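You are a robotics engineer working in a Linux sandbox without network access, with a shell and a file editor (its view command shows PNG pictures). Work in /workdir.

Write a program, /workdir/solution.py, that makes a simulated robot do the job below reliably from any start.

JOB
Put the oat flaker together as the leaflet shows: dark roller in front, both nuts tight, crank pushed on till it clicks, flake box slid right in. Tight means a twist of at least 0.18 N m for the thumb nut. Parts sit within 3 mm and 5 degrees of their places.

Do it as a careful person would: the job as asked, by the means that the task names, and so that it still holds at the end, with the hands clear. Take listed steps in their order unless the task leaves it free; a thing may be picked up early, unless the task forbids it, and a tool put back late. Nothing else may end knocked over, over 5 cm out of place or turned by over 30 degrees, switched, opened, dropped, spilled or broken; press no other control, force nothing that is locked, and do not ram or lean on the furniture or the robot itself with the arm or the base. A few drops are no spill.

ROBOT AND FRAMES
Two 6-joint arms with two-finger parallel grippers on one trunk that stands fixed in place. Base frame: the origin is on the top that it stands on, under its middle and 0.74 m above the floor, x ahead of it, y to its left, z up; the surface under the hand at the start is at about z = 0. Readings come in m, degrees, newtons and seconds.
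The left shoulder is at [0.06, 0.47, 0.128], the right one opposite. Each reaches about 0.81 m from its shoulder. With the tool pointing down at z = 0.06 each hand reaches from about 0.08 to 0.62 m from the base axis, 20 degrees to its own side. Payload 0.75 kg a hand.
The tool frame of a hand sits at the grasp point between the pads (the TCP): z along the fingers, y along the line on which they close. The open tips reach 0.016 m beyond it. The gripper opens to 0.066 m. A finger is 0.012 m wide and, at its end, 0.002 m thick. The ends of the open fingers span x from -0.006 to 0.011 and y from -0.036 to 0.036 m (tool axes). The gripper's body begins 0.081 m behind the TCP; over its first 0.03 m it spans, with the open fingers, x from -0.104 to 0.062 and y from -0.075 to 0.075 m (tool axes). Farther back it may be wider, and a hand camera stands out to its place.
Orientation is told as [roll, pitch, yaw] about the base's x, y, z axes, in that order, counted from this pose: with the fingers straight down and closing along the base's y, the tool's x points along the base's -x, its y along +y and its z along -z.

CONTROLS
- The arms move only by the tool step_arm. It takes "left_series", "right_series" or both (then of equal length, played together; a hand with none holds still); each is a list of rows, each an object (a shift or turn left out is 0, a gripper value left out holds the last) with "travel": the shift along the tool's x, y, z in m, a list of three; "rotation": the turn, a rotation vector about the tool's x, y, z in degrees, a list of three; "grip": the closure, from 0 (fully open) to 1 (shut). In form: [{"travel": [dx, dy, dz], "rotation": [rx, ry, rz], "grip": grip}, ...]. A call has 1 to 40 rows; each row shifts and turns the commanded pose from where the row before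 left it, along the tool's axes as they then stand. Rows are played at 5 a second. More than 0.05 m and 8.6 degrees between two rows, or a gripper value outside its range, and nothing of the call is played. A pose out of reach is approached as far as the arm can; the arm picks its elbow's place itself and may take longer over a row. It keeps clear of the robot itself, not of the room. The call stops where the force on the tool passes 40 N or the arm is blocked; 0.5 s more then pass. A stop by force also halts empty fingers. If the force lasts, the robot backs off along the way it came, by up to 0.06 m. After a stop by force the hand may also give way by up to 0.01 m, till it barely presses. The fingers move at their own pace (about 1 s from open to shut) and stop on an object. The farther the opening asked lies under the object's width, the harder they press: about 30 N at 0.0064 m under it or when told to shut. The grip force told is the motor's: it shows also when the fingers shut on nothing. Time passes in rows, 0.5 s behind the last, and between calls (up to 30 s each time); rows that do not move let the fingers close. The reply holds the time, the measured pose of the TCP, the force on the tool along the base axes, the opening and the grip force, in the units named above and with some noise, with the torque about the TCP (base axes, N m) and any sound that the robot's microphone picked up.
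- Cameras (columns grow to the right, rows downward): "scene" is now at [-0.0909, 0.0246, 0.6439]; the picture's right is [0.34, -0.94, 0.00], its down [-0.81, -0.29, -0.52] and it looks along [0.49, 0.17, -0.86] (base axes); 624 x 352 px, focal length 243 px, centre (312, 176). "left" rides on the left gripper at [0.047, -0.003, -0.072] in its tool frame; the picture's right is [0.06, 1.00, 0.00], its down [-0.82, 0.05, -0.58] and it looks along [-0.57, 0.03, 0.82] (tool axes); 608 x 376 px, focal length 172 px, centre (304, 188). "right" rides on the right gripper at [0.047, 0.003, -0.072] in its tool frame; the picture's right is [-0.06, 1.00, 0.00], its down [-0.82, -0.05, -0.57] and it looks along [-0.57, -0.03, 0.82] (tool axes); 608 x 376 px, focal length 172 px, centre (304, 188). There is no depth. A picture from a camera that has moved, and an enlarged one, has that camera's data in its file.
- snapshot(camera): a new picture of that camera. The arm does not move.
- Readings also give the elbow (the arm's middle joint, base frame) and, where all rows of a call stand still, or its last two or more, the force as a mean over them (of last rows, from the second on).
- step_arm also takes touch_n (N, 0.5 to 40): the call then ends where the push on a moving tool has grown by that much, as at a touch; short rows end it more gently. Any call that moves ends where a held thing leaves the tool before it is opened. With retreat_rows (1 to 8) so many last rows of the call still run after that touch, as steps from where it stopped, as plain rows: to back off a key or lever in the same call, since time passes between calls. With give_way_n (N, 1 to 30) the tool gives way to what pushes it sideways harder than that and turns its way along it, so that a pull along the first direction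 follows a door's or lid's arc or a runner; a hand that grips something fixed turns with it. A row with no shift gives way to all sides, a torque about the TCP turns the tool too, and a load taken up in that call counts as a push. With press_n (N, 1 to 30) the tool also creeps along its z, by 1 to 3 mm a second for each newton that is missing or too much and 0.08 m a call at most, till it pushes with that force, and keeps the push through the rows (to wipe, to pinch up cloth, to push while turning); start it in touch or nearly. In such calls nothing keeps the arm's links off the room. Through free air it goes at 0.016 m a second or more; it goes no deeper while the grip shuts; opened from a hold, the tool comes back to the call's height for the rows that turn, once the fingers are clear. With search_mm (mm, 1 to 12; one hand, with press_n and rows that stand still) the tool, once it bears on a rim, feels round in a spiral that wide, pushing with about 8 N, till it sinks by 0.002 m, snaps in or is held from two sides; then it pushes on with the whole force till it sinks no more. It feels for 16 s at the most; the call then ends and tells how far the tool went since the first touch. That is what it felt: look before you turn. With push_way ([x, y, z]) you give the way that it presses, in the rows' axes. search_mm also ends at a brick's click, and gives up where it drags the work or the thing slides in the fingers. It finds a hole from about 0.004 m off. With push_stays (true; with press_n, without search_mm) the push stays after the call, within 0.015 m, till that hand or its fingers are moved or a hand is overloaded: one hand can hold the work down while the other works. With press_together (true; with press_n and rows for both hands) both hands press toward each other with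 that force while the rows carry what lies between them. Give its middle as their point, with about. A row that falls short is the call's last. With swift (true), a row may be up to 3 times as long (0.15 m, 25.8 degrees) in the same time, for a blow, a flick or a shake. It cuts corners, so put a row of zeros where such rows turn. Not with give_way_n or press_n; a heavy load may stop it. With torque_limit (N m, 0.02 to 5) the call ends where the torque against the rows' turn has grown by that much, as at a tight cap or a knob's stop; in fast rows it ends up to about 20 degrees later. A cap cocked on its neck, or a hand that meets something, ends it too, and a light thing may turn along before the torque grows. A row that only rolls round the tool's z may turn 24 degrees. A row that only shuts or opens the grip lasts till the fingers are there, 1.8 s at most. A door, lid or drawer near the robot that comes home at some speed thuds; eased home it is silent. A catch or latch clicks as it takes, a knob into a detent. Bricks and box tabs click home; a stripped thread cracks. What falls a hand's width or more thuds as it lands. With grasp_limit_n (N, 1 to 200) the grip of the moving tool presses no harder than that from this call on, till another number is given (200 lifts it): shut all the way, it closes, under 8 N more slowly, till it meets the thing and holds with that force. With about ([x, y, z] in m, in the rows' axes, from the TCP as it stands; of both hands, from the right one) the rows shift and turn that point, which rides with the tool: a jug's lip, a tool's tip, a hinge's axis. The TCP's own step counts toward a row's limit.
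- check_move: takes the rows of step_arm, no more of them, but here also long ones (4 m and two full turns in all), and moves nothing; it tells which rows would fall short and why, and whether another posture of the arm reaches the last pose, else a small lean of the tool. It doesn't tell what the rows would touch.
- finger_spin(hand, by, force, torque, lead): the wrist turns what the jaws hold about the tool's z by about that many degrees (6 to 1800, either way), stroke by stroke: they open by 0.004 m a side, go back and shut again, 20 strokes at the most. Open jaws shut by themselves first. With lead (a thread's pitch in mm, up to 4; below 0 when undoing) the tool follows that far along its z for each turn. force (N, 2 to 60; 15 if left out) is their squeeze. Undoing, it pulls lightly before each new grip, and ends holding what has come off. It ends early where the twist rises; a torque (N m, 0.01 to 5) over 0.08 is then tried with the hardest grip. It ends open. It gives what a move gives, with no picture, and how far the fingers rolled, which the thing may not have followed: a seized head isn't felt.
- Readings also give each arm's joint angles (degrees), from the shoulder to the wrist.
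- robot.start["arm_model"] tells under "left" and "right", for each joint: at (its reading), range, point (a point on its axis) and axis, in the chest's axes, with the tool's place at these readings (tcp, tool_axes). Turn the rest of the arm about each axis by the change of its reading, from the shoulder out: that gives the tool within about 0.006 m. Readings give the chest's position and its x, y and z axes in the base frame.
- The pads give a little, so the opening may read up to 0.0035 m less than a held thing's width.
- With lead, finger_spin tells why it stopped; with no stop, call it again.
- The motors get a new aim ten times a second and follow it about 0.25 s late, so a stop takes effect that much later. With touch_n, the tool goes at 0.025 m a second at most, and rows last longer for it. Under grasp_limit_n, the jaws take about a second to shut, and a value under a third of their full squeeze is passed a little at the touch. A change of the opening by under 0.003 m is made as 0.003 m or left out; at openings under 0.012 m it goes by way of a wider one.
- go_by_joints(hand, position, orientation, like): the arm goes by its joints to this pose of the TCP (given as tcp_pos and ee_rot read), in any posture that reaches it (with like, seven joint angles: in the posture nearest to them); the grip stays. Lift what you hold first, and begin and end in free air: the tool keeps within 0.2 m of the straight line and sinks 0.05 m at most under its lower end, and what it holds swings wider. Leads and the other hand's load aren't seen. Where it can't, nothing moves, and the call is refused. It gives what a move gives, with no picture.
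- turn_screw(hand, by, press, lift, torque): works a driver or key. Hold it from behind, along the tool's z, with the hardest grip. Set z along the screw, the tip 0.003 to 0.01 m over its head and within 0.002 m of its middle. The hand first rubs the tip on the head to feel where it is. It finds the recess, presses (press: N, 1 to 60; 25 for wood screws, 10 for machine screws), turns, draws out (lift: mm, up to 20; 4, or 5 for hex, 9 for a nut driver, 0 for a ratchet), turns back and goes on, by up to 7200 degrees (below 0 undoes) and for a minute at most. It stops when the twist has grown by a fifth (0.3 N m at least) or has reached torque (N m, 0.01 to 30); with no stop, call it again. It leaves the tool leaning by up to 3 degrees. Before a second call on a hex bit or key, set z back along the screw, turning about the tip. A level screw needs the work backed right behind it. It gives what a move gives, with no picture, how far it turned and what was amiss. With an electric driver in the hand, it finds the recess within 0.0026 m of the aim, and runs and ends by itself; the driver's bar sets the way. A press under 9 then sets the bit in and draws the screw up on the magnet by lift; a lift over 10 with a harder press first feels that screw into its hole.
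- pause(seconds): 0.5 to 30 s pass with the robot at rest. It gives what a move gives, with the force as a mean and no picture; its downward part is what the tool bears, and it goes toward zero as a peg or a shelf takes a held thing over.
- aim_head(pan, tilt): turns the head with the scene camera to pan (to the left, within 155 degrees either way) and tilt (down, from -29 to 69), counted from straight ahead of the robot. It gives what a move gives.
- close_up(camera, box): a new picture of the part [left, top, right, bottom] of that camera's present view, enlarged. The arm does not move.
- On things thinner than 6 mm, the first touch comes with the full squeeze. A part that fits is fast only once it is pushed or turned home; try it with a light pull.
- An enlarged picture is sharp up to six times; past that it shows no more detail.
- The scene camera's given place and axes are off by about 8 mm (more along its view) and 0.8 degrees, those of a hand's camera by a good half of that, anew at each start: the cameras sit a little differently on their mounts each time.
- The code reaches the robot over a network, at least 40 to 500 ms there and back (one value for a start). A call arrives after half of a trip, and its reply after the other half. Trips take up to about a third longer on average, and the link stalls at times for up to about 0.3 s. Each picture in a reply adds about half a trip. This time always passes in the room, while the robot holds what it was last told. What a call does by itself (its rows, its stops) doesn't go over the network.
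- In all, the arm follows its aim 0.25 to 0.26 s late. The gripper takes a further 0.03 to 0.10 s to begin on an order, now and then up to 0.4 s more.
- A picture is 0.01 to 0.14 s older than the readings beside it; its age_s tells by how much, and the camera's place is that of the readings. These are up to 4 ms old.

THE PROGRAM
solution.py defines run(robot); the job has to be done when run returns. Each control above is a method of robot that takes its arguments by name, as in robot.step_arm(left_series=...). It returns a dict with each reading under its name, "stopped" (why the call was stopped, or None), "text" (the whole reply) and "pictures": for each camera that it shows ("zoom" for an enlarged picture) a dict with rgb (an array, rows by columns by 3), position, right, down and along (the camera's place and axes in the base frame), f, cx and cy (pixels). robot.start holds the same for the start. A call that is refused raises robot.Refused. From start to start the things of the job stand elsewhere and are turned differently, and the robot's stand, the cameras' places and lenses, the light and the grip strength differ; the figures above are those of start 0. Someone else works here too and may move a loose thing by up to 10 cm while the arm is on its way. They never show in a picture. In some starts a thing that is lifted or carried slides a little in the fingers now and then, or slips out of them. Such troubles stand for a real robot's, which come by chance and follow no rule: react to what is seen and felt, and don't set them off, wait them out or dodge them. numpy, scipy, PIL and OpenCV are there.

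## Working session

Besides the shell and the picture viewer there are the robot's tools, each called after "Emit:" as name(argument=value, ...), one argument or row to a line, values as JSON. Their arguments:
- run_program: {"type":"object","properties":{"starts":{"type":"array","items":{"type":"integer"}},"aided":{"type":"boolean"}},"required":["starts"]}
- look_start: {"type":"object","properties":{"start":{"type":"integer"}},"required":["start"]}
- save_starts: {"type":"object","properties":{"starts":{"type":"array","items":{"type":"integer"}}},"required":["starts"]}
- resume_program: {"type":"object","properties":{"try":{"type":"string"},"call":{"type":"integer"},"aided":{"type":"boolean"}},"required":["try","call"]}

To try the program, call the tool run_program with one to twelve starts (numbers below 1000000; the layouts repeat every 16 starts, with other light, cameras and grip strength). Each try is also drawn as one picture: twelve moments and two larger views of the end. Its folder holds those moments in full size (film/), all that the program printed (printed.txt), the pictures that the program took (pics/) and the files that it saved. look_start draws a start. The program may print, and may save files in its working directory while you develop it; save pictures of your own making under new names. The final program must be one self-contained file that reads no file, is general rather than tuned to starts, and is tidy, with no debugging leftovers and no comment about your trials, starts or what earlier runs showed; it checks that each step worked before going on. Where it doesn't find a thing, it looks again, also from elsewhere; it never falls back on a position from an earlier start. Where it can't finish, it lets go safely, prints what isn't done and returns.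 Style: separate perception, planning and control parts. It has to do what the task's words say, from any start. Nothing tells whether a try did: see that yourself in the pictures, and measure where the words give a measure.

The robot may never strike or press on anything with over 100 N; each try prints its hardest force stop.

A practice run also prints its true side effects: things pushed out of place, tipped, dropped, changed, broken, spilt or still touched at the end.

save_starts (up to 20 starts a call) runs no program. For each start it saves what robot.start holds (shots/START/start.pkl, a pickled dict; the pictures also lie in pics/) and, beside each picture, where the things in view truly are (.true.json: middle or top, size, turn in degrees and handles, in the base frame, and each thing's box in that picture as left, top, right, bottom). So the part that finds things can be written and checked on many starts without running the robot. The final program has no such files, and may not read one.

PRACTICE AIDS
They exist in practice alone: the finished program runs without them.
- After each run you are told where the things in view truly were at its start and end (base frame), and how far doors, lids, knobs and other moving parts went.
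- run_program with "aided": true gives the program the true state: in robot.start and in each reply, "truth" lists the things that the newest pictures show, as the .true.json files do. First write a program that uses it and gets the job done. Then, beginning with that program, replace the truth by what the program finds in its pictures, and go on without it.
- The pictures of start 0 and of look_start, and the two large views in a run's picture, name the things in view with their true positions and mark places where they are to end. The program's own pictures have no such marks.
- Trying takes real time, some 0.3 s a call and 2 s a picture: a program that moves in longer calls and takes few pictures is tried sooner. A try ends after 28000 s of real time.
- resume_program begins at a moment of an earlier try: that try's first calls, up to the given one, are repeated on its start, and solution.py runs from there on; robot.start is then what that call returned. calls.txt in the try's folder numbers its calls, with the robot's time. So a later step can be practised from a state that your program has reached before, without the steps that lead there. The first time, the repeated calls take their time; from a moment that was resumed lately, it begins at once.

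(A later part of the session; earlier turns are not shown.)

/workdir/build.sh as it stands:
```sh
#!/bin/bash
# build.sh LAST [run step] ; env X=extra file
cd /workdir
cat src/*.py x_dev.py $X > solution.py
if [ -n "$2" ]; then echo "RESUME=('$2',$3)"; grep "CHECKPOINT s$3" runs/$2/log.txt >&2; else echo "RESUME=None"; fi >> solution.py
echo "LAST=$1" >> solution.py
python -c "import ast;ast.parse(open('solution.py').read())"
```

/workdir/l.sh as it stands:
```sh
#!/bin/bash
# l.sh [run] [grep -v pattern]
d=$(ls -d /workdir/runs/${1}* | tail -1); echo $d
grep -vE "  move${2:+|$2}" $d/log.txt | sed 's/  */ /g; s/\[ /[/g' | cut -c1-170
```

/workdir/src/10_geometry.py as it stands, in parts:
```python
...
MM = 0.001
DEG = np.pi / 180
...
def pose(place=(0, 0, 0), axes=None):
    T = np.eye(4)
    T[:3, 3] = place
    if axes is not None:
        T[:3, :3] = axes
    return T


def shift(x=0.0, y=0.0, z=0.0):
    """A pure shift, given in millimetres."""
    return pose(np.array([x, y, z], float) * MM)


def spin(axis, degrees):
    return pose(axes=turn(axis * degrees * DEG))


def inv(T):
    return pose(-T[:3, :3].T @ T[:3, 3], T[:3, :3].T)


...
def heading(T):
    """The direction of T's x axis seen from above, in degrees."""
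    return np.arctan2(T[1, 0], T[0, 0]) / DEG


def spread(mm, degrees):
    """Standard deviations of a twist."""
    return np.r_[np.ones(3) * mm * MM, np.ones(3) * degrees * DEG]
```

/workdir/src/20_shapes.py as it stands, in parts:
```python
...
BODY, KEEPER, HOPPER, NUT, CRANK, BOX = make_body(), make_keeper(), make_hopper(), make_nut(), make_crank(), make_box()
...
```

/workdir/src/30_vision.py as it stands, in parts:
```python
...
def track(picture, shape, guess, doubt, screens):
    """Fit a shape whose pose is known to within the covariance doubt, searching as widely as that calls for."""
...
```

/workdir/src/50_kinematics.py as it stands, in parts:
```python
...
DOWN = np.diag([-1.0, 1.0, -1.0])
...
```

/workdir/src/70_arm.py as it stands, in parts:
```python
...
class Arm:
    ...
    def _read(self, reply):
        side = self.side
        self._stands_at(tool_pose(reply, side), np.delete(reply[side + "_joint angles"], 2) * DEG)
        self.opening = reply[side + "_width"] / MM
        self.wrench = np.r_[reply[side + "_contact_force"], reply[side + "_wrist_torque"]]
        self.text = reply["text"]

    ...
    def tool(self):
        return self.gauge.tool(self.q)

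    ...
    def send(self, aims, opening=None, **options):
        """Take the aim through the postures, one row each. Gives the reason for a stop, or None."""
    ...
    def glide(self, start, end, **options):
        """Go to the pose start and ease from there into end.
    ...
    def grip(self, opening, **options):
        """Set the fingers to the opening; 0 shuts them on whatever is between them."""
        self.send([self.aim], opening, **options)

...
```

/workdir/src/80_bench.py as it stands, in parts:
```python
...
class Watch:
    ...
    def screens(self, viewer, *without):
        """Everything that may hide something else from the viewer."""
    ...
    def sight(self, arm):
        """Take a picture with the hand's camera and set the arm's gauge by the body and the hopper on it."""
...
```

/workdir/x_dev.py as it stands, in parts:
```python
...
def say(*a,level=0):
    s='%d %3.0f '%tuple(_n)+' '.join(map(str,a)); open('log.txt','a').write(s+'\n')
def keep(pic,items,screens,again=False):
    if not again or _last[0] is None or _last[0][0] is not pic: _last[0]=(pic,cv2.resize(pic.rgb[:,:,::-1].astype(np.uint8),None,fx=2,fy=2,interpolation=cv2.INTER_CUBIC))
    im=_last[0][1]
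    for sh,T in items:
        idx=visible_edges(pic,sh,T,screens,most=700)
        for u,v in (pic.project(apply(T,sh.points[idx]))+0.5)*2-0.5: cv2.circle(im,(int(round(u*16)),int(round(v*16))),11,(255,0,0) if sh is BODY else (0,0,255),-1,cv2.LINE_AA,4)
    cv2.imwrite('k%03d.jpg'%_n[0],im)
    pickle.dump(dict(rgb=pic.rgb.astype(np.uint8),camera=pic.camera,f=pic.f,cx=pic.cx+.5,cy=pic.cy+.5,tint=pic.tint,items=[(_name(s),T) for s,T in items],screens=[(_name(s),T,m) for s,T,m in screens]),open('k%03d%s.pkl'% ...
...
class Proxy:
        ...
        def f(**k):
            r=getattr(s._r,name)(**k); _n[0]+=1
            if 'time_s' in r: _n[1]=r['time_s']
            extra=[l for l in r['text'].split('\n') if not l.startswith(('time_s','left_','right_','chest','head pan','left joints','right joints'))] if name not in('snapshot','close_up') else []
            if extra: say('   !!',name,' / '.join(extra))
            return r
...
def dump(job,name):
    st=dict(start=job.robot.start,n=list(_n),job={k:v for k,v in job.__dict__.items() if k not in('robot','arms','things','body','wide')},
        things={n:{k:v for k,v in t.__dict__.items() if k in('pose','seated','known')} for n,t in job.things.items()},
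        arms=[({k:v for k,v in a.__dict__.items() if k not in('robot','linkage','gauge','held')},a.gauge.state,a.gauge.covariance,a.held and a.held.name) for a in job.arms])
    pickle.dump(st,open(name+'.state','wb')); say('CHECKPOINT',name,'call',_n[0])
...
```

```bash
cd /workdir && cat src/30_vision.py src/35_search.py
```

```text
# ======================================================================================
# Perception: pictures, colours, and fitting shapes to what the pictures show
# ======================================================================================

HUES = {"wood": (-63, -26, 0.13), "brass": (-110, -64, 0.15), "red": (-24, 12, 0.38), "green": (-166, -120, 0.16)}


class Picture:
    """A picture with its camera's pose; tint is the table top's colour in that camera."""

    def __init__(self, data, camera=None, tint=None):
        self.f, self.cx, self.cy = data["f"], data["cx"] - 0.5, data["cy"] - 0.5
        self.camera = camera
        if camera is None:
            axes = Rotation.from_matrix(np.c_[data["right"], data["down"], data["along"]]).as_matrix()
            self.camera = pose(data["position"], axes)
        self.rgb = np.asarray(data["rgb"], np.float32)
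        self.height, self.width = self.rgb.shape[:2]
        self.smooth = cv2.GaussianBlur(self.rgb, (0, 0), 0.7)
        self.tone = np.log(self.smooth + 25)
        self.valid = np.ones((self.height, self.width), bool)
        self.tint = self.table_colour() if tint is None else tint

    def chroma(self):
        level = np.log(self.smooth + 8)
        return level[..., 0] - level[..., 1], level[..., 2] - level[..., 1], self.smooth[..., 1]

    def table_colour(self):
        red, blue, green = self.chroma()
        top = (red < -0.2) & (blue > -0.17) & (green > 50)
        return np.median([red[top], blue[top], green[top]], axis=1) if top.sum() > 500 else np.array([-0.37, 0, 110])

    def mask(self, stuff):
        """The pixels that have this stuff's colour, with the table top as the measure of the light."""
        red, blue, green = self.chroma()
        red, blue, light = red - self.tint[0] - 0.35, blue - self.tint[1] + 0.025, green / self.tint[2]
        hue, depth = np.arctan2(blue, red) / DEG, np.hypot(red, blue)
        if stuff in HUES:
            low, high, least = HUES[stuff]
            return (hue > low) & (hue < high) & (depth > least) & (self.smooth.max(2) > 14)
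        if stuff == "black":
            return (light < 0.25) | (light < 0.7) & (depth < 0.22)
        return (light > 0.75) & (depth < 0.17)

    def towards(self, point, radius, size):
        """What a camera at the same place would see that has a ball round point fill a square picture."""
        sight = point - self.camera[:3, 3]
        right = unit(np.cross(self.camera[:3, 1], sight))
        axes = np.c_[right, np.cross(unit(sight), right), unit(sight)]
        f = size / 2 * norm(sight) / radius
        grid = np.stack(np.meshgrid(*[(np.arange(size) + 0.5 - size / 2) / f] * 2) + (np.ones((size, size)),), axis=2)
        pixels = self.project(self.camera[:3, 3] + grid @ axes.T)
        source = cv2.GaussianBlur(self.rgb, (0, 0), 0.35 * self.f / f) if self.f > 1.5 * f else self.rgb
        view = Picture(dict(rgb=sample(source, pixels), f=f, cx=size / 2, cy=size / 2),
                       pose(self.camera[:3, 3], axes), self.tint)
        view.valid = self.shows(pixels)
        return view

    def project(self, points):
        local = apply(inv(self.camera), points)
        depth = np.maximum(local[..., 2:], 1e-3)
        return local[..., :2] / depth * self.f + (self.cx, self.cy)

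    def rays(self, pixels):
        flat = (np.asarray(pixels, float) - (self.cx, self.cy)) / self.f
        return np.insert(flat, 2, 1.0, axis=-1) @ self.camera[:3, :3].T

    def on_level(self, pixels, z):
        rays, eye = self.rays(pixels), self.camera[:3, 3]
        return eye + rays * (z - eye[2]) / np.minimum(rays[..., 2:], -1e-3)

    def pixel_size(self, point):
        return max((point - self.camera[:3, 3]) @ self.camera[:3, 2], 0.03) / self.f

    def shows(self, pixels, border=0):
        return np.all((pixels > border) & (pixels < np.array([self.width, self.height]) - 1 - border), axis=-1)

    def outline(self, shape, T, stuff=None, grow=0):
        """The mask of the pixels that the shape covers."""
        mask = np.zeros((self.height, self.width), np.uint8)
        for piece in shape.pieces:
            if stuff is None or piece.stuff == stuff:
                corners = apply(T, piece.corners)
                if np.max((corners - self.camera[:3, 3]) @ self.camera[:3, 2]) < 0:
                    continue
                pixels = np.clip(self.project(corners), -2e4, 2e4)
                cv2.fillConvexPoly(mask, cv2.convexHull(np.round(pixels * 8).astype(np.int32)), 1, shift=3)
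        return cv2.dilate(mask, np.ones((2 * grow + 1,) * 2, np.uint8)) if grow else mask


def sample(image, pixels):
    pixels = pixels.astype(np.float32)
    return cv2.remap(image, pixels[..., 0], pixels[..., 1], cv2.INTER_LINEAR, borderMode=cv2.BORDER_REPLICATE)


def visible_edges(picture, shape, T, screens, most=500):
    """Indices of the shape's edge points that the picture shows; screens are (shape, pose, margin)."""
    eye = apply(inv(T), picture.camera[:3, 3])
    sight = unit(eye - shape.points)
    a, b = np.sum(sight * shape.first, axis=1), np.sum(sight * shape.second, axis=1)
    chosen = np.where(shape.sharp, np.maximum(a, b) > 0.05, a * b < 0)
    chosen &= np.abs(np.sum(sight * shape.tangents, axis=1)) < 0.97
    local = apply(inv(picture.camera) @ T, shape.points)
    pixels = picture.project(apply(T, shape.points))
    index = np.flatnonzero(chosen & picture.shows(pixels, 3) & (local[:, 2] > 0.02))
    if len(index) > 2 * most:
        index = index[np.linspace(0, len(index) - 1, 2 * most).astype(int)]
    index = index[~shape.hides(eye, shape.points[index] + MM * sight[index], -0.05 * MM)]
    for other, place, margin in screens:
        into = inv(place) @ T
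        lifted = shape.points[index] + (MM + max(margin, 0)) * sight[index]
        index = index[~other.hides(apply(into, eye), apply(into, lifted), margin)]
    return index


class Trace:
    """The colour steps that lie across a shape's edges in one picture."""

    def __init__(self, picture, shape, T, screens, reach):
        self.picture = picture
        index = visible_edges(picture, shape, T, screens)
        self.points = shape.points[index]
        self.count = len(index)
        if not self.count:
            return
        self.pixels = picture.project(apply(T, self.points))
        along = unit(picture.project(apply(T, self.points + 1e-4 * shape.tangents[index])) - self.pixels)
        self.across = np.c_[-along[:, 1], along[:, 0]]
        offsets = np.arange(-reach - 2, reach + 3)
        line = self.pixels[:, None] + offsets[None, :, None] * self.across[:, None]
        tone = sum(sample(picture.tone, line + k * along[:, None]) for k in (-2, -1, 0, 1, 2)) / 5
        step = np.linalg.norm(tone[:, 2:] - tone[:, :-2], axis=2)
        before, here, after = step[:, :-2], step[:, 1:-1], step[:, 2:]
        peak = (here >= before) & (here > after) & (here > 0.04) & picture.shows(line[:, 2:-2])
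        self.offsets = offsets[2:-2] + 0.5 * (after - before) / np.maximum(2 * here - before - after, 1e-6)
        self.strength = np.where(peak, here / (here + 0.15), 0)

    def match(self, T, width):
        """Per edge point: how far off the likeliest step lies, its weight, and the rate per twist of T."""
        camera, world = self.picture.camera, apply(T, self.points)
        moved = np.sum((self.picture.project(world) - self.pixels) * self.across, axis=1)
        miss = self.offsets - moved[:, None]
        weight = self.strength * np.exp(-0.5 * (miss / width) ** 2)
        best = np.arange(self.count), weight.argmax(1)
        local = apply(inv(camera), world)
        pull = np.c_[self.across, -np.sum(self.across * local[:, :2], axis=1) / local[:, 2]]
        pull = (pull * self.picture.f / local[:, 2:]) @ camera[:3, :3].T
        return miss[best], weight[best], np.c_[pull, np.cross(world - T[:3, 3], pull)]


class Fit:
    """A fitted pose, what the pictures alone tell of it, and the share of its edges that were found."""

    def __init__(self, T, information, support, count):
        self.pose, self.information, self.support, self.count = T, information, support, count

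    def covariance(self):
        return np.linalg.inv(self.information + np.diag(spread(100, 30) ** -2))


def fit_shape(pictures, shape, guess, doubt, screens=(), widths=(6, 3, 1.5, 1.0), start=None):
    """Move the shape from guess, which is trusted to within doubt, until its edges lie on the pictures'."""
    T = guess if start is None else start
    prior = np.diag(1 / doubt ** 2) if doubt.ndim == 1 else np.linalg.inv(doubt)
    information, found, count = np.zeros((6, 6)), 0, 0
    for width in widths:
        traces = [Trace(picture, shape, T, screens, int(2.5 * width + 2)) for picture in pictures]
        traces = [trace for trace in traces if trace.count]
        for _ in range(5):
            information, push, found, count = np.zeros((6, 6)), np.zeros(6), 0, 0
            for trace in traces:
                miss, weight, rate = trace.match(T, width)
                found += np.sum((weight > 0) & (np.abs(miss) < 1.5))
                count += trace.count
                weight = weight * min(1.0, 60 / trace.count) / width ** 2
                information += rate.T @ (rate * weight[:, None])
                push += rate.T @ (weight * miss)
            T = nudge(T, np.linalg.solve(information + prior, push + prior @ gap(T, guess)))
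    return Fit(T, information, found / max(count, 1), count)


def match_outline(view, shape, poses, screens, slack):
    """Slide the shape's coloured outline, in each of the poses, up to slack pixels over the view.

    Gives (score, pose, pixel shift) for each pose, the best first. A score of 1 means that all of the outline
    has the right colour and nothing round it has."""
    eye, middle = view.camera[:3, 3], apply(poses[0], shape.middle)
    stuffs = [stuff for stuff in shape.stuffs if stuff != "steel"]
    clear, votes = view.valid.copy(), {stuff: view.mask(stuff) for stuff in stuffs}
    for other, place, _ in screens:
        skin = apply(place, other.skin)
        if skin[:, 2].max() > min(middle[2], eye[2]) and np.linalg.norm(skin - eye, axis=1).min() < norm(middle - eye):
            clear &= view.outline(other, place, grow=1) == 0
        for stuff in set(stuffs) & set(other.stuffs):
            votes[stuff] &= view.outline(other, place, stuff, grow=1) == 0
    votes = {stuff: np.pad((mask & clear).astype(np.float32), slack) for stuff, mask in votes.items()}
    unseen = np.pad((~clear).astype(np.float32), slack, constant_values=1)
    results = []
    for T in poses:
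        whole = view.outline(shape, T)
        total, shares = 0, 0
        for stuff in stuffs:
            inner = view.outline(shape, T, stuff)
            ring = cv2.dilate(inner, np.ones((9, 9), np.uint8)) & ~whole
            if inner.sum() < 8:
                continue
            weights = (inner / inner.sum() - ring / max(ring.sum(), 1)).astype(np.float32)
            hidden = cv2.matchTemplate(unseen, (inner / inner.sum()).astype(np.float32), cv2.TM_CCORR)
            share = np.sqrt(inner.sum())
            total += share * cv2.matchTemplate(votes[stuff], weights, cv2.TM_CCORR) / np.sqrt(np.maximum(1 - hidden, 0.2))
            shares += share
        if shares:
            _, score, _, where = cv2.minMaxLoc(total / shares)
            results.append((score, T, np.array(where) - slack))
    return sorted(results, key=lambda result: -result[0])


def swing(view, pixels):
    """The turn about the camera that moves the middle of the view by so many pixels."""
    return view.camera @ pose(axes=turn(np.array([-pixels[1], pixels[0], 0]) / view.f)) @ inv(view.camera)


def catch(picture, shape, guess, screens):
    """The shape's pose in a picture whose camera may be turned by several degrees from where it is read."""
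    view = picture.towards(apply(guess, shape.middle), 1.35 * shape.radius, 120)
    rolls = [view.camera @ spin(Z, roll) @ inv(view.camera) @ guess for roll in range(-9, 10, 3)]
    fits = [fit_shape([picture], shape, swing(view, pixels) @ T, spread(15, 5), screens, (8, 6, 4, 3, 2, 1.5, 1, 1))
            for _, T, pixels in match_outline(view, shape, rolls, screens, 18)[:3]]
    return max(fits, key=lambda fit: fit.support, default=Fit(guess, np.zeros((6, 6)), 0, 0))


def track(picture, shape, guess, doubt, screens):
    """Fit a shape whose pose is known to within the covariance doubt, searching as widely as that calls for."""
    sizes = np.sqrt(np.diag(doubt))
    play = sizes[:3].max() + 0.5 * sizes[3:].max() * shape.radius
    rough = np.clip(play / picture.pixel_size(apply(guess, shape.middle)), 2, 12)
    fits = [fit_shape([picture], shape, guess, doubt, screens, np.geomspace(rough, 1, 5))]
    if fits[0].support < 0.85:
        fits.append(fit_shape([picture], shape, guess, 4 * doubt, screens, np.geomspace(2.5 * rough, 1, 8)))
    return max(fits, key=lambda fit: fit.support)


def find_mount(data, nominal, opening):
    """Where a hand's camera truly sits in the tool's frame, from the outline of the fingers in its picture."""
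    picture, fingers = Picture(data, nominal), make_fingertips(opening)
    dark = (picture.rgb.max(2) < 0.4 * picture.tint[2]).astype(np.float32) - 0.5
    u, v = np.round(picture.project(np.array([PAD_X, 0, FINGER_TIP]) * MM)).astype(int)
    rows, columns, slack = slice(v - 27, v + 48), slice(u - 115, u + 115), 30
    starts = []
    for depth in range(-9, 10, 3):
        T = pose(nominal[:3, 2] * depth * MM)
        inner = picture.outline(fingers, T).astype(np.float32)
        pattern = (2 * inner - cv2.dilate(inner, np.ones((15, 15))))[rows, columns]
        window = dark[rows.start - slack:rows.stop + slack, columns.start - slack:columns.stop + slack]
        _, score, _, where = cv2.minMaxLoc(cv2.matchTemplate(window, pattern, cv2.TM_CCORR))
        across = nominal[:3, :2] @ (np.array(where) - slack) * picture.pixel_size(FINGER_TIP * MM * Z)
        starts.append((score / np.abs(pattern).sum(), pose(across) @ T))
    fits = [fit_shape([picture], fingers, T, spread(4, 0.01), widths=(4, 3, 2, 1.5, 1, 1))
            for _, T in sorted(starts, key=lambda start: -start[0])[:3]]
    best = max(fits, key=lambda fit: fit.support)
    return inv(best.pose) @ nominal, best.support


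# ======================================================================================
# Perception: finding things on the table
# ======================================================================================

TABLE = np.array([[-0.03, -0.56], [0.72, 0.62]])
FLAT = np.array([1, 1, 0.15, 0.15, 0.15, 1])


class Thing:
    """Something on the table: its shape, the colour that gives it away, and the ways in which it can lie."""

    def __init__(self, name, shape, stuff, period, rests):
        self.name, self.shape, self.stuff, self.period, self.rests = name, shape, stuff, period, rests
        self.fixture = shape in (BODY, LEAFLET, REST)
        self.doubt = spread(5, 6) * FLAT + (spread(4, 0) * [0, 0, 1, 0, 0, 0] if "roller" in name and not self.fixture else 0)
        self.mark = next(piece for piece in shape.pieces if piece.stuff == stuff).corners.mean(0)
        self.convincing = 0.3 if shape is REST else 0.4
        self.pose, self.seated, self.clues = None, False, []

    def lose(self, near):
        """Forget the pose; near is where to look first."""
        self.pose, self.seated, self.clues = None, False, [near * [1, 1, 0]]

    def reach(self):
        """The radius round the middle of its coloured patch within which all of it lies, with room to spare."""
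        return 1.4 * np.linalg.norm(self.shape.corners - self.mark, axis=1).max() + 0.012


def lying(shape, T):
    """The shape turned by T and set down on the table."""
    return pose(-Z * apply(T, shape.corners)[:, 2].min()) @ T


def make_things():
    up = np.eye(4)
    over, sides = spin(X, 180), [spin(X, 90), spin(X, -90)]
    rollers = [shift(z=24)]
    things = [Thing("body", BODY, "wood", 360, [up]), Thing("leaflet", LEAFLET, "white", 360, [up]),
              Thing("pale roller", PALE_ROLLER, "white", 180, rollers),
              Thing("dark roller", DARK_ROLLER, "black", 360, rollers),
              Thing("hopper", HOPPER, "green", 180, [up]),
              Thing("flake box", BOX, "wood", 360, [up] + [lying(BOX, T) for T in sides]),
              Thing("crank", CRANK, "red", 360, [shift(z=10), shift(z=10) @ over]),
              Thing("roller rest", REST, "wood", 180, [up])]
    for which in ("first", "second"):
        things += [Thing(which + " keeper", KEEPER, "white", 180, [up] + [lying(KEEPER, T) for T in (sides[0], over)]),
                   Thing(which + " nut", NUT, "brass", 15, [up])]
    return {thing.name: thing for thing in things}


def on_table(points):
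    return np.all((points[..., :2] > TABLE[0]) & (points[..., :2] < TABLE[1]), axis=-1)


def free_mask(picture, stuff, level, screens):
    """Pixels of the stuff's colour that lie over the table and belong to none of the screens."""
    pixels = np.stack(np.meshgrid(np.arange(picture.width), np.arange(picture.height)), axis=2)
    mask = picture.mask(stuff) & on_table(picture.on_level(pixels, level))
    for shape, T, margin in screens:
        mask &= picture.outline(shape, T, grow=int(margin > 0) + 1) == 0
    return mask


def seeds(picture, thing, screens):
    """Places on the table where patches of the thing's colour show, those of the likeliest size first."""
    rest = thing.rests[0]
    level = apply(rest, thing.mark)[2]
    mask = cv2.morphologyEx(free_mask(picture, thing.stuff, level, screens).astype(np.uint8), cv2.MORPH_CLOSE,
                            np.ones((3, 3), np.uint8))
    _, _, stats, centres = cv2.connectedComponentsWithStats(mask)
    found = []
    for area, centre in zip(stats[1:, cv2.CC_STAT_AREA], centres[1:]):
        place = picture.on_level(centre, level)
        guess = pose(place - apply(rest, thing.mark)) @ rest
        share = area / max(picture.outline(thing.shape, guess, thing.stuff).sum(), 1)
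        if area >= 5 and 0.08 < share < 4:
            found.append((abs(np.log(share)), place))
    return [place for _, place in sorted(found, key=lambda seed: seed[0])[:6]]


def match_on_table(picture, thing, rest, seed, screens):
    """The best (score, pose) pairs for the thing lying near the seed."""
    mark = apply(rest, thing.mark)
    seed = picture.on_level(picture.project(seed), mark[2])
    view = picture.towards(seed, thing.reach(), 96)
    yaws = np.arange(0, thing.period if rest is thing.rests[0] else 360, 15 if thing.shape.radius < 0.06 else 7.5)
    guesses = [pose(seed) @ spin(Z, yaw) @ pose(-mark) @ rest for yaw in yaws]
    return [(score, pose(view.on_level(view.project(seed) + pixels, seed[2]) - seed) @ T)
            for score, T, pixels in match_outline(view, thing.shape, guesses, screens, 20)[:3]]


def merit(picture, shape, fit, screens):
    """How well a fit agrees with the picture, in its edges and in its colours: from 0 to 1."""
    if fit.count < 20:
        return 0
    view = picture.towards(apply(fit.pose, shape.middle), 1.3 * shape.radius, 96)
    colours = match_outline(view, shape, [fit.pose], screens, 0)
    return fit.support * colours[0][0] if colours else 0


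def recognise(picture, thing, rest, seed, screens):
    """(merit, pose) of the best fit for the thing lying near the seed."""
    results = [(0, None)]
    for score, guess in match_on_table(picture, thing, rest, seed, screens):
        if score > 0.2:
            rough = np.clip((2 * MM + 0.04 * thing.shape.radius) / picture.pixel_size(seed), 2, 14)
            fit = fit_shape([picture], thing.shape, guess, 1.3 * thing.doubt, screens, np.geomspace(rough, 1, 7))
            results.append((merit(picture, thing.shape, fit, screens), fit.pose))
    return max(results, key=lambda result: result[0])


def still_there(picture, thing, screens):
    """False if much of the thing's place is in view and does not have its colour."""
    inner = picture.outline(thing.shape, thing.pose, thing.stuff) > 0
    shown = inner.copy()
    for shape, T, _ in screens:
        if shape is not REST:
            shown &= picture.outline(shape, T, grow=1) == 0
    return shown.sum() <= 0.5 * inner.sum() or picture.mask(thing.stuff)[shown].mean() > 0.3


def fit_standing(picture, shape, seed, upright, doubt, screens):
    """Fit a large thing that stands round the seed, turned by up to 45 degrees from the pose upright."""
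    view = picture.towards(seed, 1.3 * shape.radius, 120)
    guesses = [pose(seed) @ spin(Z, yaw) @ pose(-seed) @ upright for yaw in range(-45, 46, 5)]
    fits = []
    for _, T, pixels in match_outline(view, shape, guesses, screens, 25)[:4]:
        guess = pose(view.on_level(view.project(seed) + pixels, seed[2]) - seed) @ T
        fits.append(fit_shape([picture], shape, guess, doubt, screens, np.geomspace(11, 1, 9)))
    return max(fits, key=lambda fit: fit.support)


def broadest_patch(picture, stuff, level, size, screens):
    """The place over the table round which most of the stuff's colour shows."""
    mask = free_mask(picture, stuff, level, screens).astype(np.float32)
    side = int(size / picture.pixel_size(np.array([0.4, 0, level])))
    return picture.on_level(np.array(cv2.minMaxLoc(cv2.blur(mask, (side, side)))[3]), level)


def levelling(camera, body):
    """The correction to a camera's pose that makes the body, as that camera sees it, stand on the table."""
    eye = camera[:3, 3]
    upright = pose(eye) @ pose(axes=turn(np.cross(body[:3, 2], Z))) @ pose(-eye)
    way = 0.3 * camera[:3, 2] - Z
    return pose(-way * (upright @ body)[2, 3] / way[2]) @ upright
```

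```bash
cd /workdir && cat x_n1.py x_n2.py; ls runs; ./l.sh 022 | tail -50
```

```text
def extra(job):
    thing=job.things['first nut']; fitting=nut_fitting(-STUD_X)
    for g in fitting.grasps: g.tool=g.tool@shift(PAD_X)
    plan=job.insist(lambda:job.fetch(thing,fitting)); arm=plan.arm; body=job.body.pose
    off=lambda mm: fitting.off(body,plan.seat,mm)
    tool=lambda mm: off(mm)@inv(arm.hold)
    job.travel(arm,arm.posture(tool(28))); job.check_hold(arm,job.sight(arm))
    for k in range(5):
        for i in range(3):
            arm.glide(tool(20),tool(4)); job.check_hold(arm,job.sight(arm)); e=gap(off(4),arm.tool()@arm.hold); say('hover',fmt(e))
            if norm(e[:2])<0.7*MM: break
        arm.glide(tool(14),tool(-9),free=False); job.check_hold(arm,job.sight(arm)); e=gap(off(0),arm.tool()@arm.hold); say('land',fmt(e),arm.wrench)
        job.oversee(arm)
        dump(job,'s%d'%(7+k))
        if e[2]<-1.5*MM: break
def extra(job):
    arm=job.arms[1]; thing=arm.held; hold=arm.hold; body=job.body.pose; arm.held=None
    F=body@shift(-76,0,156+5+15.5)@pose(axes=DOWN)
    P=lambda a,up=0: pose(up*MM*Z)@F@spin(Z,a)@shift(-PAD_X)
    def rep(tag):
        T=inv(body)@arm.tool()@shift(PAD_X); say(tag,'pads',T[:3,3]/MM,'yaw %.1f'%heading(T),'w %.1f'%arm.opening,arm.wrench,'lag %.1f'%((arm.aim-arm.q)[5]/DEG))
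    arm.grip(35)
    for k in range(40):
        if k==0 or abs(arm.error(P(40),F[:3,3])[:3]).max()>2*MM:
            arm.glide(P(-40,8),P(-40)); rep('glide'); lead=arm.aim-arm.posture(P(-40))
        else: arm.send([arm.posture(P(a))+lead for a in (20,0,-20,-40)])
        arm.grip(21)
        stop=arm.send([arm.posture(P(a))+lead for a in (-20,0,20,40)],torque_limit=0.2); rep('stroke %d'%k)
        if stop: break
        arm.grip(35)
    dump(job,'s9')
    e5=np.eye(6)[5]*arm.linkage.sense*DEG
    arm.grip(35); arm.glide(P(-40,8),P(-40)); arm.grip(0); rep('shut')
    for k in range(20):
        arm.send([arm.aim+e5*(1 if k<10 else 5)]); rep('more')
    arm.grip(35); rep('open')
002_start1
003_start9
004_start9
005_start9
006_start9
007_start0
007_start1
007_start2
007_start3
008_start10
008_start11
008_start12
008_start13
008_start14
008_start15
008_start4
008_start5
008_start6
008_start7
008_start8
008_start9
009_start4
010_start4
011_start4
012_start4
013_start4
014_start4
015_start4
016_start4
017_start4
018_start4
019_start4
020_start4
021_start4
022_start4
257 276 stroke 2 pads [-76.34 1.12 179.22] yaw 141.1 w 24.1 [3.1 9.9 3.1 -0.2 0.03 0.02] lag 0.7
259 283 glide pads [-77.86 0.49 176.74] yaw -139.5 w 34.8 [1.1 8.4 4.1 -0.21 -0.12 0.01] lag -0.2
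261 285 stroke 3 pads [-76.45 1.23 176.5 ] yaw 141.3 w 24.1 [1.7 10.4 5.4 -0.11 0.03 0.03] lag 0.7
265 290 stroke 4 pads [-79.25 3.21 179.22] yaw 141.5 w 24.5 [2.2 12.9 1.9 -0.05 -0.03 0.06] lag 0.5
267 297 glide pads [-78.28 0.32 175.98] yaw -140.2 w 34.2 [0. 6.8 3.3 -0.14 -0.12 -0.06] lag -0.2
269 299 stroke 5 pads [-76.53 1.45 175.65] yaw 140.9 w 24.1 [0.3 10.5 5. -0.06 -0.01 -0.02] lag 1.2
271 306 glide pads [-77.78 0.22 177.51] yaw -140.2 w 34.8 [-3.7 4.7 3.9 -0.13 -0.26 -0.17] lag -0.2
273 308 stroke 6 pads [-76.25 1.32 177.36] yaw 141.4 w 24.1 [-2.7 4.4 -0.2 0.15 -0.09 0.03] lag 1.6
275 315 glide pads [-75.99 -0.11 180.15] yaw -140.1 w 34.8 [-3.8 5.1 5.8 -0.15 -0.28 -0.2 ] lag -0.2
277 317 stroke 7 pads [-74.67 0.01 179.02] yaw 141.7 w 24.1 [-4. 2.2 1.7 0.14 -0.14 0.08] lag 1.8
279 324 glide pads [-78.16 1.09 177. ] yaw -139.6 w 34.7 [-5.1 4.9 7.3 -0.21 -0.36 -0.21] lag -0.2
281 327 stroke 8 pads [-75.26 0.43 176.15] yaw 141.7 w 24.1 [-3.3 -1. 1.4 0.09 -0.08 0.03] lag 1.5
285 332 stroke 9 pads [-77.88 2.08 182.38] yaw 142.0 w 24.1 [-3. 4. 2.8 0.02 -0.08 0.05] lag 1.5
287 338 glide pads [-75.68 -0.6 180.25] yaw -140.0 w 34.7 [-4.8 4. 7.9 -0.24 -0.36 -0.21] lag -0.2
289 341 stroke 10 pads [-75.77 0.61 179.55] yaw 141.8 w 25.2 [-4.4 2.7 6.7 0.06 -0.05 0.06] lag 1.7
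291 348 glide pads [-78.38 -0.77 176.4 ] yaw -140.1 w 34.7 [-7.6 -0.8 2.2 -0.1 -0.32 -0.33] lag -0.2
293 351 stroke 11 pads [-77.25 1.84 176.17] yaw 141.4 w 24.8 [-5.7 5.9 3.3 0.13 -0.02 0.01] lag 1.4
297 356 stroke 12 pads [-78.48 2.47 181.16] yaw 142.1 w 24.1 [-4.6 8.5 9.8 -0.12 0. 0.03] lag 1.9
299 362 glide pads [-75.69 0.88 180.45] yaw -140.2 w 34.7 [-7.1 2.4 10.3 -0.19 -0.54 -0.36] lag -0.2
301 365 stroke 13 pads [-73.98 -0.61 177.72] yaw 142.1 w 24.1 [-5.3 2. 8.6 -0.14 0.04 0.09] lag 2.4
303 371 glide pads [-77.62 -6.98 176.54] yaw -144.2 w 37.1 [-16.4 -15.2 9.3 0.4 -0.88 -1.33] lag -0.2
305 374 stroke 14 pads [-76.28 1.31 176.25] yaw 142.3 w 24.1 [-5.5 1.7 7.8 0.05 -0.04 0.03] lag 6.1
309 379 stroke 15 pads [-76.98 1.31 180.08] yaw 142.2 w 24.3 [-7.9 1.3 6.7 0.05 0.02 0.03] lag 6.0
311 386 glide pads [-79.62 5.14 175.35] yaw -135.8 w 34.8 [-13.5 -6.8 6. -0.17 -1.1 -0.49] lag -0.2
313 388 !! step_arm stopped in row 4 (right hand): the torque grew by the amount asked; the commanded pose is now the measured one
313 388 STOP stopped in row 4 (right hand): the torque grew by the amount asked; the commanded pose is now the measured one
313 388 stroke 16 pads [-70.88 -0.18 174.28] yaw 166.9 w 24.1 [-2.6 -0.1 -0.2 -0.19 0.03 -0.02] lag 0.0
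313 388 CHECKPOINT s9 call 313
316 395 shut pads [-75.56 1.87 178.86] yaw -139.6 w 24.8 [-1.1 7.4 1.5 -0.13 0. -0.01] lag -0.1
317 396 more pads [-75.56 1.88 178.86] yaw -139.7 w 24.8 [0.4 7.2 6.2 -0.24 0.06 0.05] lag 0.8
318 396 more pads [-75.5 1.83 178.85] yaw -140.9 w 24.8 [0. 8.4 4.9 -0.26 0.02 0.06] lag 0.6
319 397 more pads [-75.43 1.88 178.76] yaw -142.0 w 24.8 [-0.1 7.1 5.3 -0.24 0.03 0.07] lag 0.5
320 398 more pads [-75.45 1.81 178.75] yaw -142.7 w 24.8 [-0.6 6.7 5.6 -0.28 -0.01 0.03] lag 0.8
321 399 more pads [-75.49 1.77 178.85] yaw -144.1 w 24.8 [-2.3 1.5 0.6 0.09 -0.06 0.05] lag 0.4
322 400 more pads [-75.41 1.8 178.85] yaw -144.9 w 24.8 [-2.6 -1.2 -4.5 0.21 -0.1 0.01] lag 0.6
323 400 more pads [-75.43 1.75 178.76] yaw -145.9 w 24.8 [0.9 7.4 5.9 -0.28 0.03 0.01] lag 0.6
324 401 more pads [-75.36 1.79 178.86] yaw -146.8 w 24.8 [-1.7 2.1 -0.4 0.05 -0.12 0.05] lag 0.7
325 402 more pads [-75.39 1.74 178.76] yaw -148.0 w 24.8 [-0.6 7.5 5.7 -0.24 -0.03 0.02] lag 0.5
326 403 more pads [-75.4 1.58 178.56] yaw -148.7 w 24.8 [-2. 1.5 -2.2 0.09 -0.12 0.02] lag 0.9
327 404 more pads [-75.31 1.51 178.45] yaw -153.6 w 24.8 [-0.9 4.1 3.4 -0.07 -0.04 0.03] lag 1.0
328 404 more pads [-75.1 1.56 178.36] yaw -158.9 w 24.8 [0. 3.2 3.8 -0.13 -0.03 0.02] lag 0.7
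329 405 more pads [-75.06 1.51 178.35] yaw -164.0 w 24.8 [-0.8 0.1 -0.4 -0.01 -0.1 0.05] lag 0.6
330 406 more pads [-75. 1.26 178.45] yaw -168.9 w 24.8 [-3.3 -3.4 -1.7 0.11 -0.13 0.04] lag 0.7
331 407 more pads [-75.02 1.21 178.44] yaw -173.9 w 24.8 [-2.7 -2.8 0.1 0.17 -0.07 0.06] lag 0.7
332 408 more pads [-74.92 1.17 178.54] yaw -179.0 w 24.8 [-2.6 -2.7 -0.3 0.15 -0.07 0.08] lag 0.6
333 408 more pads [-74.9 1.1 178.44] yaw 176.4 w 24.8 [-3.1 -5.3 2.6 0.1 -0.06 0.06] lag 1.1
334 409 more pads [-75.16 0.95 178.35] yaw 171.4 w 24.8 [-3.1 -4.6 0.2 0.22 -0.08 0.07] lag 1.0
335 410 more pads [-75.08 0.81 178.35] yaw 166.1 w 24.8 [-4.6 -5.4 -0.9 0.24 -0.12 0.11] lag 0.8
336 411 more pads [-75.2 0.55 178.35] yaw 161.1 w 24.8 [-4.5 -7.8 -0.2 0.18 -0.13 0.07] lag 0.8
337 412 open pads [-72.68 0.48 178.86] yaw 160.6 w 34.8 [-0.4 -1.6 -1.5 -0.1 0.08 0. ] lag 0.6
```

```bash
cd /workdir && grep -l "finger_spin" runs/*/log.txt; grep -h "finger_spin" runs/*/log.txt | cut -c1-400 | head -20; ls runs/022_start4 | head -40; cat m.py
```

```text
calls.txt
film
film.png
log.txt
pics
printed.txt
s9.state
solution.py
import sys,cv2,numpy as np,glob
# m.py run cols scale k1 k2 ...   montage of overlay pictures
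run=glob.glob('/workdir/runs/%s*'%sys.argv[1])[0]; nc=int(sys.argv[2]); sc=float(sys.argv[3])
ims=[]
for k in sys.argv[4:]:
    crop=None
    if ':' in k: k,c=k.split(':'); crop=list(map(int,c.split(',')))
    f=glob.glob(f'{run}/k{int(k):03d}.jpg')[0] if k.isdigit() else glob.glob(f'{run}/{k}')[0]
    im=cv2.imread(f)
    if crop: im=im[crop[1]:crop[3],crop[0]:crop[2]]
    im=cv2.resize(im,None,fx=sc,fy=sc,interpolation=cv2.INTER_AREA); cv2.putText(im,k[-14:],(4,16),0,0.55,(0,255,255),2); ims.append(im)
h=max(i.shape[0] for i in ims); w=max(i.shape[1] for i in ims); nr=(len(ims)+nc-1)//nc
M=np.zeros((nr*h,nc*w,3),np.uint8)
for k,i in enumerate(ims): M[k//nc*h:k//nc*h+i.shape[0],k%nc*w:k%nc*w+i.shape[1]]=i
cv2.imwrite('/workdir/tmp/m.jpg',M,[1,88]); print(M.shape)
```

```bash
cd /workdir && grep -l finger_spin *.py runs/*/solution.py runs/*/calls.txt; ./l.sh 020 | tail -32; python m.py 022 1 1.0 film.png
```

```text
230 238 sight body [0.3 -0.2 -0.1 | 0.08 0.04 -0.01] 0.98 223 
230 238 sight hopper [0.0 -0.4 0.3 | 0.10 -0.01 0.08] 0.93 385 
230 238 hold first nut [0.1 -0.1 -0.2 |-0.58 0.02 0.01] 0.98 103 w 23.8
230 238 hover [1.6 -1.7 1.8 | 0.75 -0.29 -0.15]
232 240 sight body [0.1 -0.1 -0.1 | 0.05 0.05 0.00] 0.99 214 
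232 240 sight hopper [0.0 -0.3 0.2 | 0.07 -0.00 0.06] 0.97 388 
232 240 hold first nut [-0.0 -0.0 0.0 |-0.57 0.06 -0.01] 0.98 103 w 23.8
232 240 hover [0.8 -0.2 0.7 | 0.75 -0.13 0.15]
234 243 sight body [0.0 -0.1 -0.1 | 0.03 0.05 -0.00] 1.00 209 
234 243 sight hopper [0.0 -0.2 -0.1 | 0.05 0.01 0.03] 0.93 418 
234 243 hold first nut [0.0 -0.0 -0.1 |-0.32 0.10 -0.02] 0.98 103 w 23.8
234 243 hover [-1.1 -0.1 0.0 | 0.47 0.23 0.17]
236 246 sight body [0.0 -0.0 -0.2 | 0.03 -0.01 0.01] 1.00 238 
236 246 sight hopper [-0.0 -0.2 0.2 | 0.03 -0.01 0.04] 0.88 419 
236 246 hold first nut [0.1 -0.1 -0.2 |-0.22 -0.06 0.00] 0.95 103 w 23.8
236 246 land [-1.8 -0.2 2.5 | 1.37 -0.15 0.05] [2.3 6.1 7.6 -0.17 0.02 -0.05]
237 246 oversee [-0.0 -0.1 -0.1 | 0.03 -0.01 0.03] 1.00 24
237 246 CHECKPOINT s7 call 237
239 249 sight body [0.2 -0.2 -0.0 | 0.03 0.05 0.00] 0.99 208 
239 249 sight hopper [0.0 -0.2 -0.0 | 0.04 -0.00 0.04] 0.95 415 
239 249 hold first nut [-0.0 0.0 0.0 |-0.26 0.01 -0.02] 0.98 104 w 23.8
239 249 hover [-0.9 0.2 0.9 | 0.33 0.14 -0.02]
241 252 sight body [0.2 0.1 0.0 | 0.05 0.03 0.01] 0.98 207 
241 252 sight hopper [0.1 -0.1 0.0 | 0.00 0.02 0.05] 0.92 413 
241 252 hold first nut [-0.2 0.0 0.3 |-0.11 -0.00 -0.02] 0.97 105 w 23.8
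241 252 hover [-0.2 -0.2 -0.8 | 0.06 0.14 0.11]
243 254 sight body [0.0 -0.1 -0.1 | 0.03 0.05 0.00] 1.00 216 
243 254 sight hopper [-0.1 -0.1 0.1 | 0.02 -0.02 0.02] 0.91 414 
243 254 hold first nut [1.5 -0.4 -0.8 |-0.20 -2.19 -0.06] 0.92 104 w 24.0
243 254 land [-1.1 0.4 -2.6 | 0.94 -2.23 0.42] [3.2 8.4 4.8 -0.05 0.01 0. ]
244 254 oversee [-0.1 -0.1 -0.1 | 0.03 -0.02 0.02] 0.90 30
244 254 CHECKPOINT s8 call 244
(1000, 1280, 3)
```

View /workdir/tmp/m.jpg

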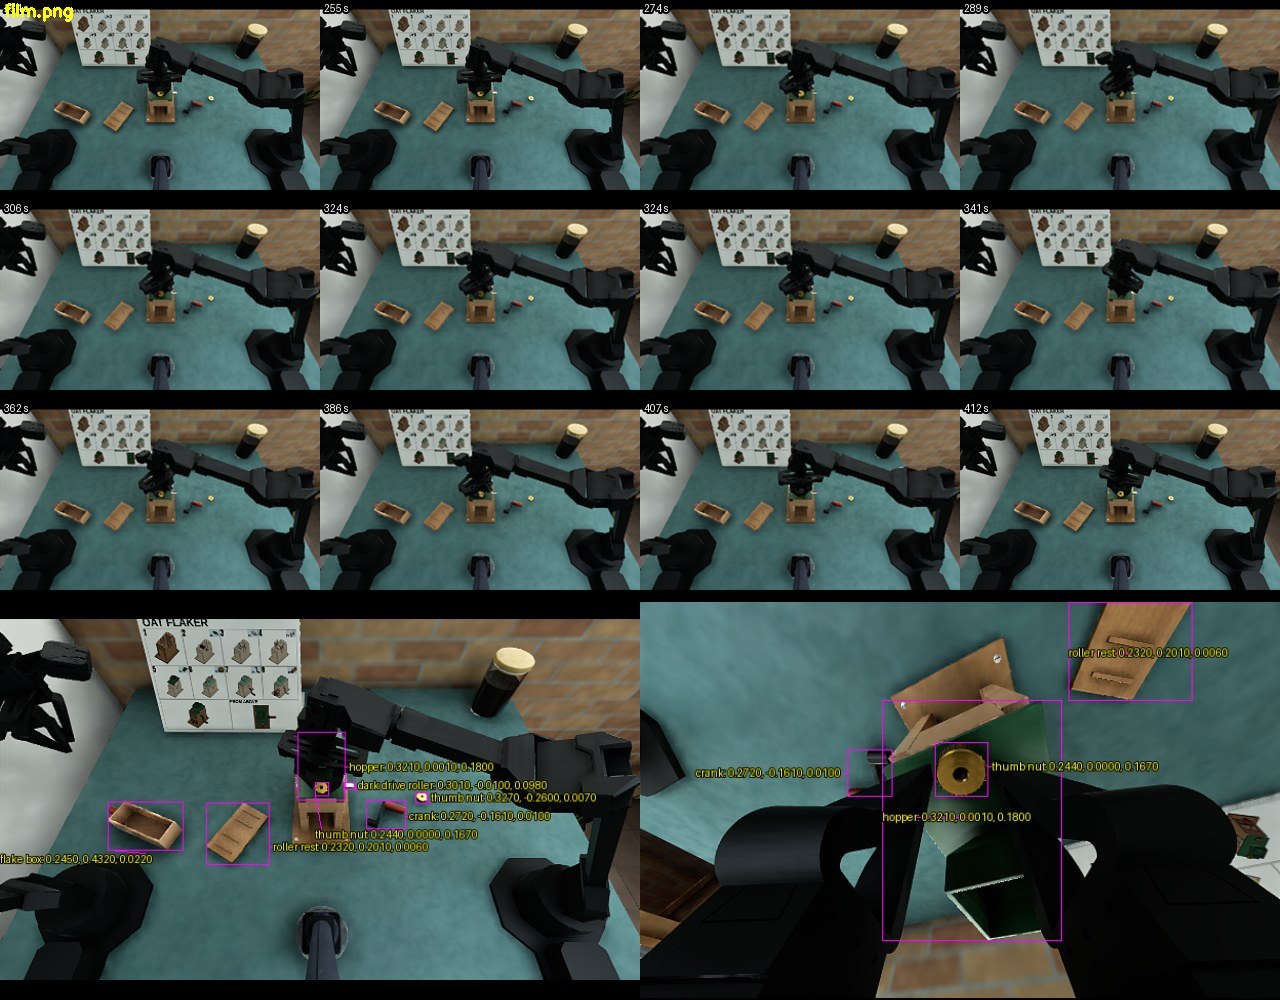

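```bash
cd /workdir && cat > x_n3.py <<'EOF'
def extra(job):
    arm=job.arms[1]; thing=arm.held; hold=arm.hold; body=job.body.pose; arm.held=None
    F=body@shift(-76,0,156+7+15.5)@pose(axes=DOWN)
    P=lambda a,up=0: pose(up*MM*Z)@F@shift(-2)@spin(Z,a)
    def rep(tag):
        T=inv(body)@arm.tool()@shift(2); say(tag,'pads',T[:3,3]/MM,'yaw %.1f'%heading(T),'w %.1f'%arm.opening,arm.wrench,'lag %.1f'%((arm.aim-arm.q)[5]/DEG))
    rep('start')
    arm.grip(34); arm.glide(P(0,8),P(0)); rep('glide')
    e5=np.eye(6)[5]*arm.linkage.sense*DEG
    arm.send([arm.aim-24*e5]); rep('back')
    for k in range(2):
        r=job.robot.finger_spin(hand='right',by=48,force=15,torque=0.3); arm._read(r); rep('spin')
        arm.aim=arm.q.copy()
        arm.grip(34); arm.glide(P(0,8),P(0)); arm.send([arm.aim-24*e5]); rep('back')
    def strokes(n,shut=21,**o):
        rows=[]
        for i in range(n): rows+=[{'grip':1-shut/66},{'rotation':[0,0,24]},{'rotation':[0,0,24]},{'grip':1-33/66},{'rotation':[0,0,-24]},{'rotation':[0,0,-24]}]
        r=job.robot.step_arm(right_series=rows,**o); arm._read(r); rep('strokes'); return r['stopped']
    def look():
        pic=job.sight(arm); T=body@shift(-76,0,160); f=track(pic,NUT,T,np.diag((spread(.3,1)*[1,1,12,1,1,1])**2),job.screens(arm,thing)); say('nut at',(inv(body)@f.pose)[:3,3]/MM,f.support,f.count); keep(pic,[(NUT,f.pose)],job.screens(arm,thing),again=True)
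    look()
    for k in range(12):
        stop=strokes(6,torque_limit=0.2); look()
        dump(job,'s%d'%(10+k))
        if stop: break
EOF
X=x_n3.py ./build.sh 5 020_start4 8
```

```text
244 254 CHECKPOINT s8 call 244
```

Emit:
resume_program(
  try="020_start4",
  call=244,
)

```text
start 4: the program ran to its end; ended at 434 s after 37 calls; force stops 0; side effects: none; picture: runs/023_start4/film.png
truly, at the start (base frame, m): dark drive roller middle [0.196, 0.213, 0.026], turned 149.0 degrees; pale roller middle [0.266, 0.181, 0.026], turned 149.0 degrees; bearing keeper middle [0.436, 0.141, 0.024], turned 146.0 degrees; bearing keeper middle [0.441, 0.252, 0.024], turned -124.0 degrees; hopper middle [0.483, -0.176, 0.028], turned 34.0 degrees; flake box middle [0.245, 0.432, 0.022], turned 158.0 degrees; thumb nut middle [0.221, -0.276, 0.007], turned -100.0 degrees; thumb nut middle [0.327, -0.26, 0.007], turned 83.0 degrees; crank middle [0.272, -0.161, 0.01], turned -22.0 degrees; roller rest middle [0.232, 0.201, 0.006], turned -121.0 degrees
truly, at the end (base frame, m): dark drive roller middle [0.301, -0.01, 0.098], turned -180.0 degrees; pale roller middle [0.339, -0.001, 0.098], turned -180.0 degrees; bearing keeper middle [0.321, 0.04, 0.128], turned 90.0 degrees; bearing keeper middle [0.32, -0.041, 0.128], turned 90.0 degrees; hopper middle [0.32, 0.0, 0.18], turned -90.0 degrees; flake box middle [0.245, 0.432, 0.022], turned 158.0 degrees; thumb nut middle [0.244, 0.0, 0.169], turned 30.0 degrees; thumb nut middle [0.327, -0.26, 0.007], turned 83.0 degrees; crank middle [0.272, -0.161, 0.01], turned -22.0 degrees; roller rest middle [0.232, 0.201, 0.006], turned -121.0 degrees
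```

```bash
cd /workdir && ./l.sh "" "sight" | cut -c1-400; grep finger_spin $(ls -d runs/* | tail -1)/log.txt
```

```text
/workdir/runs/023_start4
245 254 start pads [-77.79 0.89 183.22] yaw -179.6 w 24.0 [3.2 8.4 4.8 -0.05 0.01 0. ] lag 0.0
247 258 glide pads [-76.8 0.1 179.89] yaw 179.8 w 34.0 [1.7 4.9 0.9 -0.09 -0.02 -0.04] lag -0.3
248 259 back pads [-77.05 -0.1 179.62] yaw -156.6 w 34.0 [2.3 7.1 1.5 -0.12 0.02 0. ] lag -0.7
249 265 !! finger_spin fingers rolled: 48.0 / strokes: 1
249 265 spin pads [-76.85 1. 179.45] yaw 156.4 w 39.3 [2.4 7.3 1.8 -0.15 0.05 0.04] lag -47.6
252 270 back pads [-75.69 -2.21 186.01] yaw -156.5 w 34.2 [2.6 7.5 1.9 -0.08 0.03 0.02] lag -0.4
253 276 !! finger_spin fingers rolled: 48.0 / strokes: 1
253 276 spin pads [-76.32 -0.47 187.42] yaw 156.1 w 38.2 [0. -0.2 -1.9 0.1 -0.01 -0.03] lag -47.8
256 281 back pads [-75. -0.77 185.28] yaw -156.8 w 34.3 [3.3 6.8 0.9 -0.12 0.05 0. ] lag -0.9
257 281 nut at [-76.24 -0.08 162.92] 0.9230769230769231 130
258 294 strokes pads [-74.8 -1.45 187.89] yaw -156.7 w 33.0 [1.7 4.8 0.7 0.03 0.03 0.01] lag -0.7
259 294 nut at [-76.29 -0.21 162.38] 0.9769230769230769 130
259 294 CHECKPOINT s10 call 259
260 307 strokes pads [-75.62 -1.72 188.98] yaw -157.0 w 33.2 [0.3 2.2 0. 0.1 -0.09 0. ] lag -1.0
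261 307 nut at [-76.25 -0.07 162.71] 0.9615384615384616 130
261 307 CHECKPOINT s11 call 261
262 320 strokes pads [-74.6 -2.98 191.97] yaw -157.0 w 33.0 [-0.5 -3.1 -2.2 0.13 -0.01 0. ] lag -0.9
263 320 nut at [-76.42 -0.14 162.39] 0.9193548387096774 124
263 320 CHECKPOINT s12 call 263
264 332 strokes pads [-75.02 -2.08 194.14] yaw -157.0 w 33.0 [1.6 1.6 0.2 0.05 0. 0.03] lag -0.9
265 332 nut at [-76.8 -0.44 163.8 ] 0.8828125 128
265 332 CHECKPOINT s13 call 265
266 345 strokes pads [-75.6 -3.15 194.19] yaw -157.0 w 33.0 [-0.1 -0.4 -0.9 0.01 0. -0.03] lag -1.0
267 345 nut at [-76.46 -0.02 162.34] 0.9274193548387096 124
267 345 CHECKPOINT s14 call 267
268 358 strokes pads [-74.82 -3.14 195.01] yaw -157.0 w 33.0 [0.9 1. -0.3 0.05 0. 0. ] lag -0.9
269 358 nut at [-76.45 -0.16 162.54] 0.8671875 128
269 358 CHECKPOINT s15 call 269
270 370 strokes pads [-75.02 -2.84 195.83] yaw -157.1 w 33.2 [-0.5 -0.2 -0.5 0.08 -0.03 -0.02] lag -1.0
271 370 nut at [-76.55 -0.23 162.67] 0.9140625 128
271 370 CHECKPOINT s16 call 271
272 383 strokes pads [-74.63 -3.24 195.86] yaw -156.5 w 33.2 [-0.1 0.4 0.5 -0.04 0.04 0. ] lag -0.4
273 383 nut at [-76.45 -0.17 162.65] 0.8976377952755905 127
273 383 CHECKPOINT s17 call 273
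274 395 strokes pads [-74.82 -3.43 195.37] yaw -157.2 w 33.2 [0.9 2. 0.4 -0.05 0.01 -0.03] lag -1.1
275 395 nut at [-76.41 -0.2 162.6 ] 0.9206349206349206 126
275 395 CHECKPOINT s18 call 275
276 408 strokes pads [-75.16 -3.79 195.56] yaw -156.5 w 33.2 [0. -1.7 -1.3 0.05 -0.04 -0.02] lag -0.4
277 408 nut at [-76.37 -0.26 162.25] 0.936 125
277 408 CHECKPOINT s19 call 277
278 421 strokes pads [-75.27 -3.68 196.92] yaw -156.5 w 33.2 [-1.6 -4. -1.6 0.12 -0.06 -0.03] lag -0.4
279 421 nut at [-76.37 -0.23 162.56] 0.9274193548387096 124
279 421 CHECKPOINT s20 call 279
280 434 strokes pads [-75. -3.28 196.44] yaw -157.0 w 33.2 [0.4 1.4 0.8 -0.08 0.03 0.03] lag -0.9
281 434 nut at [-76.48 -0.2 162.95] 0.9047619047619048 126
281 434 CHECKPOINT s21 call 281
249 265    !! finger_spin fingers rolled: 48.0 / strokes: 1
253 276    !! finger_spin fingers rolled: 48.0 / strokes: 1
```

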